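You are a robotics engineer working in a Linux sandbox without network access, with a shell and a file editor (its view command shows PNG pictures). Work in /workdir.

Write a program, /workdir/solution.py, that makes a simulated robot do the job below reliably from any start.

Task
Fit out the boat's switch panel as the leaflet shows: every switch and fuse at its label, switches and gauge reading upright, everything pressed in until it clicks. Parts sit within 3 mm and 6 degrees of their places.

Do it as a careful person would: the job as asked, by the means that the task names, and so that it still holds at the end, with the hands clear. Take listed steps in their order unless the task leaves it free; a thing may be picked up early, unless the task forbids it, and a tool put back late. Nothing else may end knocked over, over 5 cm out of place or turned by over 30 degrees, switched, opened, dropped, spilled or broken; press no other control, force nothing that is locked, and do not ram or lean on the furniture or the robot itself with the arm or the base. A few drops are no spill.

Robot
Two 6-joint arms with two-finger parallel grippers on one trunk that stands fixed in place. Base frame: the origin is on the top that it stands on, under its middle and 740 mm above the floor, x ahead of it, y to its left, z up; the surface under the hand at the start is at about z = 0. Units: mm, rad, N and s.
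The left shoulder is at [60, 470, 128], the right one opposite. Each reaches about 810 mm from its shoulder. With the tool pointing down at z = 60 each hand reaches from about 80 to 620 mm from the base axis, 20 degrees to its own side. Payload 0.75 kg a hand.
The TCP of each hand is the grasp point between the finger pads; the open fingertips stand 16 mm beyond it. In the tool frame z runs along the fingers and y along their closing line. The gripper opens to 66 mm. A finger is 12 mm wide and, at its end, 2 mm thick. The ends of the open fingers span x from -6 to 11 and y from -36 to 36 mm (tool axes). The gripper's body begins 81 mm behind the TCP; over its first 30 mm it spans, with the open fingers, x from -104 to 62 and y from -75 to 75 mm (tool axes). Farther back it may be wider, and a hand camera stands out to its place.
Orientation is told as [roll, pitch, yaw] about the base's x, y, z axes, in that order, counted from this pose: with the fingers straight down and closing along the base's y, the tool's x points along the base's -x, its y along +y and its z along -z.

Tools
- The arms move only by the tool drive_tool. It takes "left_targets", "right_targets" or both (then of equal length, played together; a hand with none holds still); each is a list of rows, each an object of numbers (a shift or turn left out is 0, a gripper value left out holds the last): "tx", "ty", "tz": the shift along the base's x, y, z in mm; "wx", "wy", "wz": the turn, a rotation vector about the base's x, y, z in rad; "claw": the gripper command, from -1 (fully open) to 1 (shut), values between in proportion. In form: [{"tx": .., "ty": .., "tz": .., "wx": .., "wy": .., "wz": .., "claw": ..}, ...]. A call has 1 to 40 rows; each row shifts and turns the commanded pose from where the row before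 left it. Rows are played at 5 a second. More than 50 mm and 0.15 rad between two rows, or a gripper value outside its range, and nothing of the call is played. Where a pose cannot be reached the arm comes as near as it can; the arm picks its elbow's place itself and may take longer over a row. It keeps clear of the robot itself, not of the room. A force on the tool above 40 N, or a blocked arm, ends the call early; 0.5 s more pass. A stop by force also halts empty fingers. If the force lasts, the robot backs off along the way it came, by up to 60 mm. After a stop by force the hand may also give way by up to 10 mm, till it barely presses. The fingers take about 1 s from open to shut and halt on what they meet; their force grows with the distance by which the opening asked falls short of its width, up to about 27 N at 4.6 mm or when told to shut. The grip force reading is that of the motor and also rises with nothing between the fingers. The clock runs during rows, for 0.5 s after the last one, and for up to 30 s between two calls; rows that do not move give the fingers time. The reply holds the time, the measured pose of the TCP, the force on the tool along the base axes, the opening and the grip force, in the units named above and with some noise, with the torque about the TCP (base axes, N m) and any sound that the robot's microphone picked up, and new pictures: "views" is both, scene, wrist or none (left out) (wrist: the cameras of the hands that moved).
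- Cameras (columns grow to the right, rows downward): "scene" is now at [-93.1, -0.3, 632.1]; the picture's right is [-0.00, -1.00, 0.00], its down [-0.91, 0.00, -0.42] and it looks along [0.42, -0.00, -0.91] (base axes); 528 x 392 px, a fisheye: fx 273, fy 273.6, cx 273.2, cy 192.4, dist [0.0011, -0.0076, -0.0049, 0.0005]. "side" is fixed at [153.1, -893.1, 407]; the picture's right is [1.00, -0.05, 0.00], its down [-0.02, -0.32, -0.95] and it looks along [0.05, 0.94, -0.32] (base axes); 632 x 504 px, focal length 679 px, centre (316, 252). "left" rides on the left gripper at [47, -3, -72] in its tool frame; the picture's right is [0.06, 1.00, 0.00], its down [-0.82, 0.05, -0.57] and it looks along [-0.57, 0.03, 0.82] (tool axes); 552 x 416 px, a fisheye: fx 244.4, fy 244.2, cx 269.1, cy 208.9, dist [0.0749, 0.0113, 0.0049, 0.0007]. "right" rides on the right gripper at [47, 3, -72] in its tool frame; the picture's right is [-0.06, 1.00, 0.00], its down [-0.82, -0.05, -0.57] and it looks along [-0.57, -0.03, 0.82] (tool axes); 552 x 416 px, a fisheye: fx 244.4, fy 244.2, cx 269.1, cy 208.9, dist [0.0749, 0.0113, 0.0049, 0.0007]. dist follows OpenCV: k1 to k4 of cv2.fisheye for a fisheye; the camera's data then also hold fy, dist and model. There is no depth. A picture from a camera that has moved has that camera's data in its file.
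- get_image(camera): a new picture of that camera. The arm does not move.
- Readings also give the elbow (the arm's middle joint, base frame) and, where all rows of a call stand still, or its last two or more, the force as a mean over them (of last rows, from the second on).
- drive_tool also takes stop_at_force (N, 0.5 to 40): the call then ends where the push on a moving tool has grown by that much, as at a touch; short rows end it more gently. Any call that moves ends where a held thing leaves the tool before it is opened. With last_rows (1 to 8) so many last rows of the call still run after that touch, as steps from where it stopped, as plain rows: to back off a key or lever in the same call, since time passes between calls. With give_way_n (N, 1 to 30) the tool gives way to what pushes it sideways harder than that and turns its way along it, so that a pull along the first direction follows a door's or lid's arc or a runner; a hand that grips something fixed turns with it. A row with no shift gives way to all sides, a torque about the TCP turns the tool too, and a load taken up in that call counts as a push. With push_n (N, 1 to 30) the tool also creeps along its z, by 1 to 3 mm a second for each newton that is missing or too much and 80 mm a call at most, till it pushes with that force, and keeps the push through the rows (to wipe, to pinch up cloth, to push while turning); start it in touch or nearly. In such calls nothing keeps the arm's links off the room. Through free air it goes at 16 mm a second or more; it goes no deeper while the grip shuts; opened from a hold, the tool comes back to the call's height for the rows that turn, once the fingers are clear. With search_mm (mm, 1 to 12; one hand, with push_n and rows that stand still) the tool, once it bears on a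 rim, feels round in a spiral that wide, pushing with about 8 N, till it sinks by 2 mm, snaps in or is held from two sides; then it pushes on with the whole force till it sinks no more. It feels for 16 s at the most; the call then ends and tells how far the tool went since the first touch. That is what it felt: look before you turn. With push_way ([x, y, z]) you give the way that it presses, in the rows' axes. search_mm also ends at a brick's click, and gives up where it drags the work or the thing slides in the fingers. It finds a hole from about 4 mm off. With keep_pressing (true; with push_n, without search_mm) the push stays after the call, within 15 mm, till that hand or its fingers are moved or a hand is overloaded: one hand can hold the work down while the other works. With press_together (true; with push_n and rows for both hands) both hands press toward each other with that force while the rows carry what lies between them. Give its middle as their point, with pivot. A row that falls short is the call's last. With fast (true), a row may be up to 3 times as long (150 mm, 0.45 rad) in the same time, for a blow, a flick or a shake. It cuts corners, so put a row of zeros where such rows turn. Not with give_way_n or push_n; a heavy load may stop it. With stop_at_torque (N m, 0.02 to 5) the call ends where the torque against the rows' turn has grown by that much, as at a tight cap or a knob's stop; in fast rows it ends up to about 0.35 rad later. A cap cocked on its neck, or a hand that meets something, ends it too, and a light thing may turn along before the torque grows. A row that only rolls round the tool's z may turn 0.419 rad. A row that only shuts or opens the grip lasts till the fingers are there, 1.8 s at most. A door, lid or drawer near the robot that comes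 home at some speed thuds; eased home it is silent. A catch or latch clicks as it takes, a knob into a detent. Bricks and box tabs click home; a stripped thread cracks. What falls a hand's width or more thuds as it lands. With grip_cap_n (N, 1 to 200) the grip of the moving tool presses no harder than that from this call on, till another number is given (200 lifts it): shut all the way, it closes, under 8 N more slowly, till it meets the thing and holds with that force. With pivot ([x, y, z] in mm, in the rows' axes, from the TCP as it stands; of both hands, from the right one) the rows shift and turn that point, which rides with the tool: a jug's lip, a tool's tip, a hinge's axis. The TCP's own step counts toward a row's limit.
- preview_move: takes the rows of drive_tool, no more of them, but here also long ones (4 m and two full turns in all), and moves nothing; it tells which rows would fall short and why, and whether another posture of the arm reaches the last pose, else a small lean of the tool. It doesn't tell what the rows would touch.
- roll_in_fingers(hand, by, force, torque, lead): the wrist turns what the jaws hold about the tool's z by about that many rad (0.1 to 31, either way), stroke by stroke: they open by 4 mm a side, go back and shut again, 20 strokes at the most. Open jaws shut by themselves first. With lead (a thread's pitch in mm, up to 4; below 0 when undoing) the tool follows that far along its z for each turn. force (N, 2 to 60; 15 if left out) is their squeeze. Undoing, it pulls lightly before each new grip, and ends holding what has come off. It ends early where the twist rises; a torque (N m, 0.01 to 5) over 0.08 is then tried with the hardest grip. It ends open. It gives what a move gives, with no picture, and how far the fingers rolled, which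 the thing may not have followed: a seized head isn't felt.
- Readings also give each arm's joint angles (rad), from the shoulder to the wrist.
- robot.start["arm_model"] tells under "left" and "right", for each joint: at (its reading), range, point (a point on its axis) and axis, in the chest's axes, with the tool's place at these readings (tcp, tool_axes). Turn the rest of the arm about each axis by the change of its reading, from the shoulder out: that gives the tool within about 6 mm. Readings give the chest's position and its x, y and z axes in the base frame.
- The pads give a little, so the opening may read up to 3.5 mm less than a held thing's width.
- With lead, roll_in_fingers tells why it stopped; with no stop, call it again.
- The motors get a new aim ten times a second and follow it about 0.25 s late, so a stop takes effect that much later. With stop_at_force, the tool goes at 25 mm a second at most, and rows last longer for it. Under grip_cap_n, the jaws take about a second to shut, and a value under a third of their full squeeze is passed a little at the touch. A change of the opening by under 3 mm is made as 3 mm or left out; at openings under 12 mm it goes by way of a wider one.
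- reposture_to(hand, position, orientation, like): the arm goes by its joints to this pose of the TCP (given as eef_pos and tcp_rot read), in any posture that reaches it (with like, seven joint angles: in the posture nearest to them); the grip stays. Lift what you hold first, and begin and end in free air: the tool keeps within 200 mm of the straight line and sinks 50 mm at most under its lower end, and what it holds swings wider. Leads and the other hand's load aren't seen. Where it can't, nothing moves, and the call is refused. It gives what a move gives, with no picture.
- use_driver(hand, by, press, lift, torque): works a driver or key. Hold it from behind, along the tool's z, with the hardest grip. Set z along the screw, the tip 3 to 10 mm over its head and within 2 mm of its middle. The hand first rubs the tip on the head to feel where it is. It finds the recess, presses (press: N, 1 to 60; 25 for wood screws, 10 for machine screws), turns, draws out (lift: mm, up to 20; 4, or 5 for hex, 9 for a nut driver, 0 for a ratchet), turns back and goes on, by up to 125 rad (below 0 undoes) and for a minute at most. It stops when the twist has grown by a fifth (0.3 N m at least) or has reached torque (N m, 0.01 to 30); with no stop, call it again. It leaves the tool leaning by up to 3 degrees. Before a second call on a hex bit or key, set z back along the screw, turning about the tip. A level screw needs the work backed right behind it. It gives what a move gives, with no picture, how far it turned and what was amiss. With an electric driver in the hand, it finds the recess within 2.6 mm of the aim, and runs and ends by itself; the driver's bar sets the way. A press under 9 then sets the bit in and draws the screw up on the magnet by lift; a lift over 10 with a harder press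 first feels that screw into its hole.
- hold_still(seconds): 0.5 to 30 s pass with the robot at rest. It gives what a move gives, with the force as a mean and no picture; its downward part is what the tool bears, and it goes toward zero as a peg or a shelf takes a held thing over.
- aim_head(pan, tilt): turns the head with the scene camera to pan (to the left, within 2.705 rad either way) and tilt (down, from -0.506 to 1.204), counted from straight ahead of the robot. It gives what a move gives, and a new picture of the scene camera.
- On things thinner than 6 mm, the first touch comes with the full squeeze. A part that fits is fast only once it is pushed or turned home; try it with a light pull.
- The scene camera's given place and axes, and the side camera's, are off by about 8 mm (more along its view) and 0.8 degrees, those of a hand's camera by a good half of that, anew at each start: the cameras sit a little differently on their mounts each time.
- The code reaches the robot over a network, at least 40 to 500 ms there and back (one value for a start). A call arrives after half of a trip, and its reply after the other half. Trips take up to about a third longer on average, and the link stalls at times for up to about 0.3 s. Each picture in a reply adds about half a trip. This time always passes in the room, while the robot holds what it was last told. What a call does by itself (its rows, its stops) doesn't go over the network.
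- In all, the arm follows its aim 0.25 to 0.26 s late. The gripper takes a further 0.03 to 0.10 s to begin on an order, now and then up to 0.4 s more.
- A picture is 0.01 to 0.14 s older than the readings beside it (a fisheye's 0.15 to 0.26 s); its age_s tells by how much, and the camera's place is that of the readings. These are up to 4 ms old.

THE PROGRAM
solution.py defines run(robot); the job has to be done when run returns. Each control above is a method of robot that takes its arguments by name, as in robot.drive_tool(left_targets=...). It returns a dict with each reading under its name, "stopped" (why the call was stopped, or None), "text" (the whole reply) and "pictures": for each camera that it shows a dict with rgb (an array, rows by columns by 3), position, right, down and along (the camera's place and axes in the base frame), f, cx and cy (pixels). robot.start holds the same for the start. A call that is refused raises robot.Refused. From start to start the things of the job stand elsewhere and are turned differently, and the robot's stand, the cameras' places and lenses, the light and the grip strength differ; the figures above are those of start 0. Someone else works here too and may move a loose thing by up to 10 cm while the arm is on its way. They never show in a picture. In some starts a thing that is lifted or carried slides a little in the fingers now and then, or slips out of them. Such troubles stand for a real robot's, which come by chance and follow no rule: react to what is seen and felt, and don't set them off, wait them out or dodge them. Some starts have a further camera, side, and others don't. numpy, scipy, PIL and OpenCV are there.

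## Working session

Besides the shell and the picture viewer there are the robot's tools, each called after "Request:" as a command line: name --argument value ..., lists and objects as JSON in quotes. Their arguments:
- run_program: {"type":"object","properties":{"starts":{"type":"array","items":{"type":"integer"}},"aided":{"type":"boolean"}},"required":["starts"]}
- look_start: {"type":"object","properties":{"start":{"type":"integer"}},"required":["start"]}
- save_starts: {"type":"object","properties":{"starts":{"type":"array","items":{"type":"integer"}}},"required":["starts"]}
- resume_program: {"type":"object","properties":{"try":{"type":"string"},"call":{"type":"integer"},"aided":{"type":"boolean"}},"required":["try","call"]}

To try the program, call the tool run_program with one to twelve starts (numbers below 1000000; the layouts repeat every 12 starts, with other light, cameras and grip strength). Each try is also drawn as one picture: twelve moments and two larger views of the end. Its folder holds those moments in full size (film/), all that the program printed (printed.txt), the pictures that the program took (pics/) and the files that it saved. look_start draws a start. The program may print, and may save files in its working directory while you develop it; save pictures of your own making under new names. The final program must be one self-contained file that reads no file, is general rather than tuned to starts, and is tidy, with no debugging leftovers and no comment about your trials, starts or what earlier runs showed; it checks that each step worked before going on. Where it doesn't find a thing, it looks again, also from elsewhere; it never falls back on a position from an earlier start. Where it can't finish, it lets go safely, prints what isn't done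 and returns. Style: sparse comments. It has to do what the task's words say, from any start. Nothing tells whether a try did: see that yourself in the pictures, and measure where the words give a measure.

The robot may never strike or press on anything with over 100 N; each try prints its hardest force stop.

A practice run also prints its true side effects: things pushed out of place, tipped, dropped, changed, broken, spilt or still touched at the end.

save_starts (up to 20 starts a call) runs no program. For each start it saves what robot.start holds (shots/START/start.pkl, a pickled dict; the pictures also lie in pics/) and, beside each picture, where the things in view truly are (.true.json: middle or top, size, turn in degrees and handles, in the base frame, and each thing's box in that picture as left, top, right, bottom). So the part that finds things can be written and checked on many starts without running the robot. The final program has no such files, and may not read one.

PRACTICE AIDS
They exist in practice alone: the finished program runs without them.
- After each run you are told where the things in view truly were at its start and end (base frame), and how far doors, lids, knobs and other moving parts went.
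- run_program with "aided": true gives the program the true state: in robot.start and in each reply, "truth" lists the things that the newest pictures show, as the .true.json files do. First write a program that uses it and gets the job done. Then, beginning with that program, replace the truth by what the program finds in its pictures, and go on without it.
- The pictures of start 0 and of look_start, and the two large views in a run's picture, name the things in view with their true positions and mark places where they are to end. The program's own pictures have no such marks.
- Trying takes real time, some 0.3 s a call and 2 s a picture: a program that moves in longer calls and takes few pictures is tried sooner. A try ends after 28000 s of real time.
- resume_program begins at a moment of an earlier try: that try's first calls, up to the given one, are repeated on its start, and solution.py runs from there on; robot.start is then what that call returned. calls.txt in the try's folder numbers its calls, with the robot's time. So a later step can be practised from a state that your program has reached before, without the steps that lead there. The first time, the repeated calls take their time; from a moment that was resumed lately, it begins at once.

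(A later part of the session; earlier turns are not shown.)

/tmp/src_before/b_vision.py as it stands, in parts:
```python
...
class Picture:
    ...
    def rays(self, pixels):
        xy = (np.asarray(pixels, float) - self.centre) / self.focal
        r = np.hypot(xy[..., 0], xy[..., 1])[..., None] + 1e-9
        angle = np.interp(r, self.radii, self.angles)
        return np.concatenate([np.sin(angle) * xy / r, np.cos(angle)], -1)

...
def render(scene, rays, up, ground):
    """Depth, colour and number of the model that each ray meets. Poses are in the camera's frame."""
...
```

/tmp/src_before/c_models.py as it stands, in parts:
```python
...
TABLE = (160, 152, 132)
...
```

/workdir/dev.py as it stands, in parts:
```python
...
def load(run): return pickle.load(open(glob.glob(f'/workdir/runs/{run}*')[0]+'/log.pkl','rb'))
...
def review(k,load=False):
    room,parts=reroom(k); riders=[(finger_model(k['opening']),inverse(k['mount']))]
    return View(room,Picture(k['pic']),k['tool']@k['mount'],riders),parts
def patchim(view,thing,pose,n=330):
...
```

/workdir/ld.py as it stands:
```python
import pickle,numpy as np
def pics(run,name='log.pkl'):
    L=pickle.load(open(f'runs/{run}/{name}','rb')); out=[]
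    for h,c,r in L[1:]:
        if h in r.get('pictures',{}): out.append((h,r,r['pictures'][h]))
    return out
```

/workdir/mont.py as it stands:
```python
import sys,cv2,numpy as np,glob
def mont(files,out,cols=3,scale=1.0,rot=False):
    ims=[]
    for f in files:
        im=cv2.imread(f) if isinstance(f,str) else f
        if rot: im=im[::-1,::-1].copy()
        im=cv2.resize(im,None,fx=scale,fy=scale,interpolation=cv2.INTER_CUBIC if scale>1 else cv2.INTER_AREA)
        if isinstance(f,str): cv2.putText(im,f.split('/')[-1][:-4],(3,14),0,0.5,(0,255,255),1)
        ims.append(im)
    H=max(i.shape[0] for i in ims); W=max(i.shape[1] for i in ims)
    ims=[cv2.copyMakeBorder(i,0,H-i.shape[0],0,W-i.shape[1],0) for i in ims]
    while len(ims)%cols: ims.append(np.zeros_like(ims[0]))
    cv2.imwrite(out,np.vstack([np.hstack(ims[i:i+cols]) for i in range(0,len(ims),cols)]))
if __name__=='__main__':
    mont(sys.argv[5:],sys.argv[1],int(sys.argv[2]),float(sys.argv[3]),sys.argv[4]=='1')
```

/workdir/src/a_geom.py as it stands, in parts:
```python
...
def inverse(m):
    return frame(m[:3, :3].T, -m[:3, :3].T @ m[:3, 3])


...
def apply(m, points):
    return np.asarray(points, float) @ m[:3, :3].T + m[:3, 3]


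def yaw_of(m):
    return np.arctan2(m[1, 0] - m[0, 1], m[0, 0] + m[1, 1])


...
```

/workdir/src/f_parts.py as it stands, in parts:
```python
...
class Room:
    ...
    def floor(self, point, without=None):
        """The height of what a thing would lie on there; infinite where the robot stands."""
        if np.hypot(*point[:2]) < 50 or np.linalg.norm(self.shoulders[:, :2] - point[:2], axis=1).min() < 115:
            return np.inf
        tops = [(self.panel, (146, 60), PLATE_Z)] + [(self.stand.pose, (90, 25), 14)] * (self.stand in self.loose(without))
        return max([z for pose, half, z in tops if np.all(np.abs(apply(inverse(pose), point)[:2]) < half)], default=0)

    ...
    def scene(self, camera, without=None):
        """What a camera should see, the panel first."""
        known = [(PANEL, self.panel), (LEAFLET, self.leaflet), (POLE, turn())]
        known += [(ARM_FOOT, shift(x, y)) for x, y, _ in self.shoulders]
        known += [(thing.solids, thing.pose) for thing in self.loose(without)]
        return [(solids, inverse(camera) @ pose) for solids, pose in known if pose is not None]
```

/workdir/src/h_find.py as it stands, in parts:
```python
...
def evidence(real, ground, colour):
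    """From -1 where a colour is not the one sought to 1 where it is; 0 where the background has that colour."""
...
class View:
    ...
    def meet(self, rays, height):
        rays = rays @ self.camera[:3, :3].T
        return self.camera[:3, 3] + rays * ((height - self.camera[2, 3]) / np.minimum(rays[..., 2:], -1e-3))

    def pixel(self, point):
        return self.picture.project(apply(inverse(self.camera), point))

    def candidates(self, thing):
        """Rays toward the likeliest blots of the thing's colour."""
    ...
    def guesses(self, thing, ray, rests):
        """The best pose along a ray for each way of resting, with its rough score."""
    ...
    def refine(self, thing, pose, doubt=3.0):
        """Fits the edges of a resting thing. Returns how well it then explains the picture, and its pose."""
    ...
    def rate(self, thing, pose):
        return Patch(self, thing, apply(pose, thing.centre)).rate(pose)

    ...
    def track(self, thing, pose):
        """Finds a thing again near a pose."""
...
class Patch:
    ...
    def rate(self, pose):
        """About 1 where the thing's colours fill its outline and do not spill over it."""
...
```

```bash
cd /workdir && cat dev.py; export OMP_NUM_THREADS=1; python3 - <<'E'
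from dev import *
K=[k for k in load('030_start19') if (k['part'] or '').startswith('red fuse')]
for i,k in enumerate(K): print(i,k['tag'],k['time'],k['poses']['red fuse'] is not None and k['poses']['red fuse'][:3,3], k['stand'][:3,3])
ims=[k['pic']['rgb'] for k in K[:9]]
mont([np.array(i) for i in ims],'v/a.png',3)
E
```

```text
import glob,pickle,sys,json
import numpy as np
np.set_printoptions(precision=2,suppress=True,linewidth=200)
for f in sorted(glob.glob('/workdir/src/[a-i]_*.py')): exec(compile(open(f).read(),f,'exec'))
from mont import mont
from ld import pics
def draw(pic,fit=None,k=2,crop=None,g=0.7,pts=None):
    im=(255*(pic.rgb[...,::-1]/255.)**g).astype(np.uint8); im=cv2.resize(im,None,fx=k,fy=k,interpolation=cv2.INTER_CUBIC)
    for f in (fit if isinstance(fit,list) else [fit]):
        if f is None or not hasattr(f,'edges'): continue
        px=pic.project(apply(f.pose,f.edges.points))
        for p,w,w0 in zip(px,f.weight,f.edges.weight):
            cv2.circle(im,tuple(np.round(((p+.5)*k-.5)*16).astype(int)),20,(0,255,0) if w>0.3*w0 else (0,0,255),-1,cv2.LINE_AA,4)
    if pts is not None:
        for p in pts: cv2.circle(im,tuple(np.round(((p+.5)*k-.5)*16).astype(int)),20,(255,255,0),-1,cv2.LINE_AA,4)
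    if crop is not None:
        (x,y),w=np.round(np.array(crop[:2])*k).astype(int),int(crop[2]*k)
        x=np.clip(x,0,im.shape[1]); y=np.clip(y,0,im.shape[0])
        im=cv2.copyMakeBorder(im,w,w,w,w,0)[y:y+2*w,x:x+2*w]
    return im[::-1,::-1].copy()
def synth(pic,scene,up,ground=(165,160,140)):
    px=np.stack(np.meshgrid(np.arange(pic.size[0]),np.arange(pic.size[1])),-1)
    return np.clip(render(scene,pic.rays(px).reshape(-1,3),up,ground)[1],0,255).reshape(*px.shape[:2],3).astype(np.uint8)
def sample_ids(build,D,fit):
    """how each edge point moves with the dimensions: returns dict name -> (n,3) derivative"""
    def bodies(S): return [b for s in S for b in (s,*s.holes)]
    B=bodies(build(D)); P=fit.edges.points
    A=np.vstack([b.corners[b.edges[:,0]] for b in B]); Bb=np.vstack([b.corners[b.edges[:,1]] for b in B])
    ok=np.concatenate([np.full(len(b.edges),b.weight>0) for b in B])
    d=Bb-A; t=np.clip(np.einsum('nec,ec->ne',P[:,None]-A,d)/(np.sum(d*d,1)+1e-12),0,1)
    dist=np.linalg.norm(P[:,None]-A-t[...,None]*d,axis=2)+(~ok)*9; e=dist.argmin(1); t=t[np.arange(len(P)),e]
    return e,t
def edge_table(S):
    B=[b for s in S for b in (s,*s.holes)]
    return np.vstack([b.corners[b.edges[:,0]] for b in B]),np.vstack([b.corners[b.edges[:,1]] for b in B])
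def bundle(build,D,free,views,iters=4,sig=3.0,verbose=True,reaches=(4,3)):
    """views: list of dict(pic,pose,cov,guess,others,up); updates D and poses"""
    for it in range(iters):
        S=build(D); A0,B0=edge_table(S); dT={}
        for n in free:
            A1,B1=edge_table(build({**D,n:D[n]+0.02})); dT[n]=((A1-A0)/0.02,(B1-B0)/0.02)
        H=np.eye(len(free))/sig**2; g=np.zeros(len(free)); Q=[]; R=[]
        for v in views:
            f=Fit(v['pic'],S,v.get('guess',v['pose']),v['cov'],v.get('others',()),v.get('up'),reaches=reaches,start=v['pose'],**({'ground':v['ground']} if 'ground' in v else {})); v['pose']=f.pose; v['fit']=f; Q.append(f.quality)
            if not hasattr(f,'edges'): continue
            E=f.edges; e,t=sample_ids(build,D,f); base=E.offsets(f.pose)
            Jp=np.array([(E.offsets(f.pose@pose_of(d))-base)/d.sum() for d in np.diag([0.05]*3+[0.001]*3)]).T
            Jd=[]
            for n in free:
                dp=dT[n][0][e]*(1-t[:,None])+dT[n][1][e]*t[:,None]
                Jd.append((np.sum((E.picture.project(apply(f.pose,E.points+0.02*dp))-E.pixels)*E.across,1)-base)/0.02)
            Jd=np.array(Jd).T; err,good=E.match(f.pose,1.0); w=E.weight*good/(1+(err/1.2)**2)**2/0.64
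            pr=np.linalg.inv(v['cov']); Hpp=(Jp.T*w)@Jp+pr; Hpd=(Jp.T*w)@Jd; gp=(Jp.T*w)@err+pr@vector_of(inverse(f.pose)@v.get('guess',v['pose']))
            H+=(Jd.T*w)@Jd-Hpd.T@np.linalg.solve(Hpp,Hpd); g+=(Jd.T*w)@err-Hpd.T@np.linalg.solve(Hpp,gp)
            R.append(np.sqrt(np.sum(w*err**2)/(w.sum()+1e-9)))
        dx=np.linalg.solve(H,g)
        for n,x in zip(free,dx): D[n]+=x
        if verbose: print(it,'q',np.round(np.mean(Q),3),'rms',np.round(np.mean(R),3),'step',np.abs(dx).max().round(2))
    sd=np.sqrt(np.diag(np.linalg.inv(H)))
    if verbose: print(' '.join(f'{n}={D[n]:.2f}({s:.2f})' for n,s in zip(free,sd)))
    return D
def colours(views,S):
    """median real colour for each rendered colour"""
    from collections import defaultdict
    A=defaultdict(list)
    for v in views:
        pic=v['pic']; px=np.stack(np.meshgrid(np.arange(pic.size[0]),np.arange(pic.size[1])),-1)
        d,c,o=render([(S,v['pose']),*v.get('others',())],pic.rays(px).reshape(-1,3),v['pose'][:3,2] if v.get('up') is None else v['up'],(0,0,0))
        key=(np.round(c/3).astype(int)@[1,256,65536]*(o==0)).reshape(px.shape[:2]).astype(np.float32)
        ok=(cv2.erode(key,np.ones((3,3)))==cv2.dilate(key,np.ones((3,3))))&(key>0)&pic.shows(px,10)
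        for k in np.unique(key[ok]): A[int(k)].append(pic.rgb[ok&(key==k)])
    for k,x in sorted(A.items(),key=lambda a:-sum(map(len,a[1])))[:24]:
        x=np.vstack(x); print([k%256*3,k//256%256*3,k//65536*3],len(x),np.median(x,0),end=' | ')
    print()
def read(r,h): return frame(Rotation.from_euler('xyz',r[h+'_tcp_rot']).as_matrix(),r[h+'_eef_pos'])@DOWN
NOM=MOUNTS
def fitmount(pic,h,w):
    g=inverse(NOM[h]); A=adjoint(NOM[h]); cov=A@spread(3.5,3.5,6,.006,.006,.006)@A.T
    return max((Fit(pic,finger_model(w),g,cov,up=-g[:3,2],reaches=(20,10,5,3),start=shift(*d)@g) for d in [(0,0,0),(6,0,0),(-6,0,0),(0,6,0),(0,-6,0)]),key=lambda f:f.support)
DEG=np.array([1,1,1,57.3,57.3,57.3])
def load(run): return pickle.load(open(glob.glob(f'/workdir/runs/{run}*')[0]+'/log.pkl','rb'))
def reroom(k):
    room=Room([(60,470,128.),(60,-470,128.)]); room.panel,room.leaflet,room.stand.pose=k['panel'],k['leaflet'],k['stand']
    for p in room.parts: p.pose=k['poses'][p.name]
    return room,{p.name:p for p in room.parts}
def review(k,load=False):
    room,parts=reroom(k); riders=[(finger_model(k['opening']),inverse(k['mount']))]
    return View(room,Picture(k['pic']),k['tool']@k['mount'],riders),parts
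def patchim(view,thing,pose,n=330):
    P=Patch(view,thing,apply(pose,thing.centre)); kinds,depth=P.masks(pose)
    px=view.picture.project(P.rays); real=view.picture.sample(px).clip(0,255)
    ims=[255*(real[...,::-1]/255)**0.7]+[np.dstack([s*0,np.maximum(s,0)*255,np.maximum(-s,0)*255]) for s in P.signs]
    out=[]
    for j,im in enumerate(ims):
        im=cv2.resize(im.astype(np.uint8),(n,n),interpolation=cv2.INTER_NEAREST); K=cv2.resize(kinds.astype(np.uint8),(n,n),interpolation=cv2.INTER_NEAREST)
        im[cv2.dilate(K,np.ones((2,2)))!=K]=(255,255,255); out.append(im[::-1,::-1].copy())
    cv2.putText(out[0],'%s %.2f'%(thing.name,P.rate(pose)),(3,14),0,0.5,(0,255,255),1)
    return out
0 look 815.7 False [ 207.03 -253.78   -0.04]
1 look 823.2 False [ 206.74 -253.49   -0.04]
2 look 834.0 False [ 206.91 -253.64   -0.04]
3 look 839.9 False [ 206.91 -253.64   -0.04]
4 look 845.6 False [ 206.91 -253.64   -0.04]
5 pre 851.9 [ 265.56 -411.6     2.58] [ 206.91 -253.64   -0.04]
6 pre 865.6 [ 136.58 -263.34    6.98] [ 206.91 -253.64   -0.04]
7 pre 882.5 [ 138.01 -260.63    7.  ] [ 208.33 -250.93   -0.04]
8 pre 898.2 [ 138.09 -260.26    6.99] [ 208.41 -250.56   -0.04]
9 held 905.3 [ 137.14 -262.43    6.99] [ 207.46 -252.73   -0.04]
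10 panel 920.6 [ 137.14 -262.43    6.99] [ 207.46 -252.73   -0.04]
11 held 920.6 [ 137.14 -262.43    6.99] [ 207.46 -252.73   -0.04]
12 sits 954.9 [182.81 -11.81  49.16] [ 207.46 -252.73   -0.04]
```

View /workdir/v/a.png

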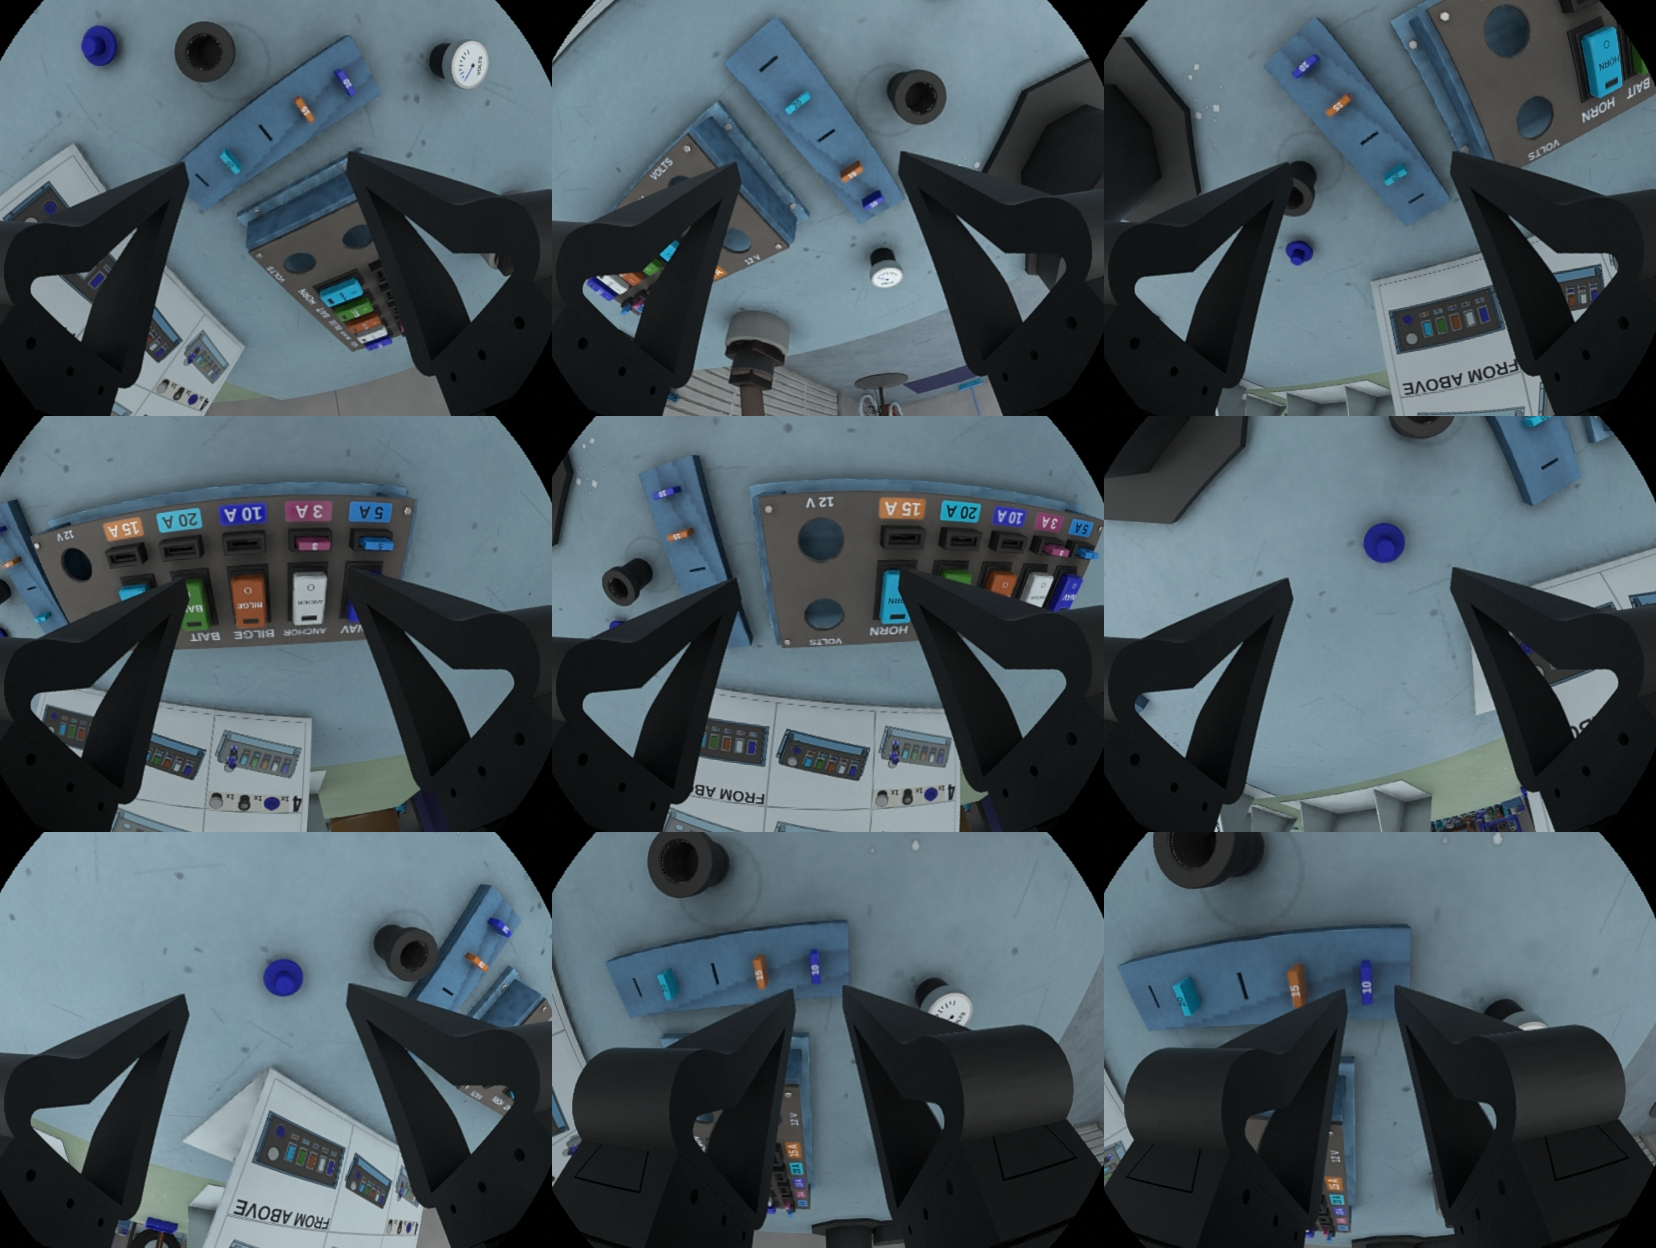

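```bash
cd /workdir; export OMP_NUM_THREADS=1; python3 - <<'E'
from dev import *
K=[k for k in load('030_start19') if (k['part'] or '').startswith('red fuse')]
for i in range(3):
    v,parts=review(K[i]); p=parts['red fuse']; room=v.room
    print('stand',room.stand.pose[:3,3],np.degrees(yaw_of(room.stand.pose)),{n:q.pose[:3,3] for n,q in parts.items() if q.pose is not None and not n.endswith('switch')})
    for ray in v.candidates(p):
        m=v.meet(ray,17); print(' cand',m,room.floor(m,p),apply(inverse(room.stand.pose),m))
        for s,pose in v.guesses(p,ray,p.rests[:1]): print('   ',s,v.rate(p,pose),v.refine(p,pose)[0],pose[:3,3])
E
grep -n "stand\|fuse" runs/030_start19/out.txt | head -40
```

```text
stand [ 207.03 -253.78   -0.04] 3.8984820726052343 {'orange fuse': array([184.56,  72.26,  49.16]), 'purple fuse': array([183.74,  30.22,  49.25]), 'yellow fuse': array([ 239.54, -254.84,    6.9 ]), 'blue fuse': array([ 171.48, -259.26,    6.84]), 'gauge': array([  52.64, -232.31,   -0.01]), 'outlet': array([ 202.4 , -327.33,    0.19]), 'dust cap': array([ 269.9 , -383.34,   -0.01])}
 cand [564.64  15.46  17.  ] 0 [375.08 244.29  17.29]
 cand [ 519.88 -226.64   17.  ] 0 [313.96   5.8   17.23]
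 cand [ 493.44 -230.71   17.  ] 0 [287.3    3.54  17.22]
 cand [241.16 186.35  17.  ] 0 [ 63.97 436.79  17.11]
stand [ 206.74 -253.49   -0.04] 3.8984820726052343 {'orange fuse': array([184.56,  72.26,  49.16]), 'purple fuse': array([183.74,  30.22,  49.25]), 'yellow fuse': array([ 239.26, -254.56,    6.91]), 'blue fuse': array([ 171.2 , -258.98,    6.83]), 'gauge': array([  52.64, -232.31,   -0.01]), 'outlet': array([ 202.3 , -327.2 ,    0.07]), 'dust cap': array([ 269.9 , -383.34,   -0.01])}
 cand [199.02 200.18  17.  ] 0 [ 23.13 453.15  17.09]
 cand [ 133.92 -265.65   17.  ] 14 [-73.49  -7.17  17.  ]
    105.3595962524414 0.42434746200118323 0.39706111939485406 [ 136.9  -260.48    7.  ]
 cand [235.63 196.12  17.  ] 0 [ 59.38 446.6   17.11]
 cand [ 131.89 -253.44   17.  ] 14 [-74.69   5.14  17.  ]
    111.1505126953125 0.43131754221009816 0.39755072475464875 [ 136.5  -260.67    7.  ]
stand [ 206.91 -253.64   -0.04] 3.8984820726052343 {'orange fuse': array([184.56,  72.26,  49.16]), 'purple fuse': array([183.74,  30.22,  49.25]), 'yellow fuse': array([ 239.42, -254.71,    6.9 ]), 'blue fuse': array([ 171.36, -259.13,    6.82]), 'gauge': array([  52.64, -232.31,   -0.01]), 'outlet': array([ 202.59, -327.84,   -0.02]), 'dust cap': array([ 269.9 , -383.34,   -0.01])}
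 cand [ 501.98 -256.59   17.  ] 0 [294.18 -23.01  17.22]
 cand [ 522.33 -258.63   17.  ] 0 [314.34 -26.42  17.23]
 cand [ 267.94 -397.02   17.  ] 0 [  51.14 -147.19   17.06]
 cand [ 447.03 -354.28   17.  ] 0 [ 232.72 -116.73   17.18]
19:stand 0.53
131:== orange fuse
132:search blue fuse 0.90 yellow fuse 0.87 orange fuse 0.86 purple fuse 0.69 red fuse 0.00
170:== purple fuse
191:== red fuse
192:search red fuse 0.00
193:search red fuse 0.40
194:search red fuse 0.00
195:search red fuse 0.12
196:search red fuse 0.48
198:Trying again: there is no grip for the red fuse.
200:stand 0.66
202:Trying again: there is no grip for the red fuse.
204:stand 0.67
225:== yellow fuse
246:== blue fuse
```

```bash
cd /workdir && export OMP_NUM_THREADS=1; python3 - <<'E'
from dev import *
K=[k for k in load('030_start19') if (k['part'] or '').startswith('red fuse')]
out=[]
for i in range(3):
    v,parts=review(K[i]); p=parts['red fuse']; room=v.room
    X=K[7]['poses']['red fuse']
    s,X=v.track(p,X); print(s,X[:3,3], v.gain, p.colour)
    out+=patchim(v,p,X,400)[:2]
    pic=v.picture
    px=np.stack(np.meshgrid(np.arange(pic.size[0]),np.arange(pic.size[1])),-1)
    g=render(v.scene(p),pic.rays(px).reshape(-1,3),v.up,TABLE)[1].reshape(*px.shape[:2],3)
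    e=evidence(pic.image,g,p.colour)
    out.append(cv2.resize(np.dstack([e*0,np.maximum(e,0)*255,np.maximum(e,0)*0]).astype(np.uint8)//2+pic.rgb[...,::-1]//2,(530,400))[::-1,::-1])
    out.append(cv2.resize(g.clip(0,255).astype(np.uint8)[...,::-1].copy(),(530,400))[::-1,::-1])
    c=v.pixel(apply(X,(0,0,19))).round().astype(int); print(pic.image[c[1]-3:c[1]+4,c[0]-3:c[0]+4].reshape(-1,3)[::4])
out=[cv2.resize(np.ascontiguousarray(o),(450,400)) for o in out]
mont(out,'v/a.png',4)
E
cat src/c_models.py | head -80
```

```text
0.6360048566545758 [ 137.18 -261.03    7.02] [1.1  1.13 1.19] (155, 50, 45)
[[221.79 162.13 162.92]
 [229.52 193.66 192.65]
 [206.34 166.64 165.3 ]
 [165.52 127.23 120.11]
 [206.34 165.51 164.11]
 [156.69 118.22 108.22]
 [203.03 158.76 158.16]
 [166.62 109.21 107.03]
 [206.34 159.88 160.54]
 [166.62 102.46  99.89]
 [212.97 159.88 158.16]
 [220.69 164.39 162.92]
 [177.66  96.83  93.95]]
0.3944981681855388 [ 137.22 -260.76    6.99] [1.01 1.03 1.1 ] (155, 50, 45)
[[ 82.03  17.58  12.1 ]
 [192.41 130.29 132.  ]
 [137.72  70.31  68.2 ]
 [232.91 181.99 184.8 ]
 [197.47 139.59 139.7 ]
 [228.86 184.05 182.6 ]
 [211.65 168.54 168.3 ]
 [203.54 128.22 129.8 ]
 [197.47 164.41 158.4 ]
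 [194.43 134.42 129.8 ]
 [143.8  117.88  97.9 ]
 [178.23 140.63 125.4 ]
 [136.71 110.64  84.7 ]]
0.6448808708446938 [ 137.24 -261.16    7.  ] [1.12 1.14 1.21] (155, 50, 45)
[[109.65  76.57  60.55]
 [251.75 211.43 211.93]
 [155.52 109.71 101.72]
 [221.54 173.71 173.17]
 [210.35 164.57 164.7 ]
 [223.78 173.71 174.39]
 [215.94 169.14 170.75]
 [223.78 174.86 175.6 ]
 [208.11 157.71 157.43]
 [208.11 162.29 161.06]
 [185.73 123.43 121.1 ]
 [214.83 170.29 169.54]
 [130.91  59.43  50.86]]

# ---------------------------------------------------------------- the things, measured in mm

TABLE = (160, 152, 132)
BLACK = (38, 38, 39)
DARK = (46, 46, 46)
WOOD = (144, 117, 84)
PLATE_Z = 48.0
COLUMNS = -113.0 + 42.0 * np.arange(5)
SWITCHES = {"red": (160, 54, 52), "white": (208, 210, 206), "blue": (50, 80, 145), "green": (56, 122, 70),
            "yellow": (185, 154, 43)}
FUSES = {"orange": (178, 113, 42), "purple": (102, 64, 136), "red": (155, 50, 45), "yellow": (180, 155, 38),
         "blue": (55, 105, 170)}
DIAL, RUBBER = (218, 219, 216), (126, 40, 36)
LABELS = {"orange": (166, 111, 37), "purple": (98, 64, 133), "red": (158, 51, 49), "yellow": (171, 148, 33),
          "blue": (59, 112, 178)}


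def panel_model():
    """Origin in the middle of the plate's face, x along its writing."""
    solids, holes = [], [disc(29.2, -3, 0, (62, 64, 66), (107, y)) for y in (29, -29)]
    for x, colour in zip(COLUMNS, LABELS.values()):
        holes.append(box(22, 38.2, -4, 1, BLACK, (x, 10), weight=0))
        solids.append(box(29.1, 49.1, 0, 1.45, (44, 44, 45), (x, 10), side=(35, 35, 35),
                          holes=[box(22, 38.2, -3.1, 1.45, (40, 40, 40), (x, 10))]))
        solids.append(box(27.1, 13.1, 0, 10.1, (43, 43, 43), (x, -32), side=(32, 32, 32),
                          holes=[box(20.4, 6.6, 7, 10.1, (32, 32, 32), (x, -32)),
                                 box(16.3, 2.6, 1, 7, (8, 8, 8), (x, -32))]))
        solids.append(box(30.05, 13.15, -0.02, 0.02, colour, (x, -49.5), corner=2))
    solids.append(box(292, 119.6, -3, 0, (73, 77, 82), side=(85, 88, 92), holes=holes))
    solids += [box(15, 120, 6 - PLATE_Z, -3, (140, 112, 78), (x, 0), side=(110, 85, 55), weight=0) for x in (-141, 141)]
    solids.append(box(290, 112, -PLATE_Z, 6.1 - PLATE_Z, (72, 60, 43), weight=0))
    solids.append(box(320, 128, -PLATE_Z, 6 - PLATE_Z, (124, 106, 77), side=(130, 108, 75), weight=0))
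    return solids


def finger_model(opening):
    solids = []
    for side in (1, -1):
        def put(points):
            return (np.array(points, float) + (0, opening / 2, 0)) * (1, side, 1)

        ring = circle(20, 0, (17, -52), 10)[:, [0, 2, 1]]
        solids += [Solid(put([[9.05, -0.18, 16], [-1.55, -0.18, 16], [-1.55, -0.08, 16], [9.05, -0.08, 16]]),
                         put([[22, 7.24, -56], [-27.7, 7.24, -56], [-27.7, 35.6, -56], [22, 35.6, -56]]), BLACK),
                   Solid(put(ring + (0, 6.5, 0)), put(ring + (0, 32, 0)), BLACK, weight=0),
                   Solid(put(oblong(46, 22, -56, (-3, 18))), put(oblong(46, 22, -95, (-3, 18))), BLACK, weight=0)]
    return solids


def rounded(x, y, z0, z1, corner, bevel, colour):
    return [box(x, y, z0, z1 - bevel, colour, corner=corner),
            Solid(oblong(x, y, z1 - bevel, corner=corner), oblong(x - 2 * bevel, y - 2 * bevel, z1, corner=corner - bevel), colour)]


def lettering(x, y, z, colour, at=(0, 0)):
    return box(x, y, z - 0.02, z + 0.02, np.add(colour, 8), at, weight=0)


def switch_model(colour):
    return [box(20, 35.6, 0, 22.3, DARK), box(23.9, 43.9, 22.3, 24, DARK, corner=1),
            *rounded(22.2, 39, 24.6, 35.4, 2.8, 2.4, colour), lettering(18, 8, 35.4, colour),
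            lettering(12, 6, 35.4, colour, (0, 12.6)), lettering(12, 6, 35.4, colour, (0, -12.6))]


def fuse_model(colour):
    blades = [box(5.2, 0.8, 0, 7, (130, 128, 124), (x, 0), weight=0) for x in (-4.7, 4.7)]
    return [*rounded(19.2, 5.2, 7, 19, 1.4, 0.9, colour), lettering(7.5, 5.2, 19, colour), *blades]


def gauge_model():
    return [disc(28.1, 0, 24, DARK), disc(35.7, 24, 33.9, (125, 128, 135), side=(160, 155, 145), weight=0),
            disc(30.1, 33.9, 34, DIAL, n=48)]


def dial_model():
    """The gauge's face with its hub, needle, ticks and word."""
    marks = [disc(3, 34, 34.1, (50, 50, 50), (0, -1.6)), box(13.6, 3, 34, 34.1, (135, 135, 135), (0, -8.2))]
    for k in range(9):
        inner = 0 if k == 8 else 10.3 if k % 2 else 9
```

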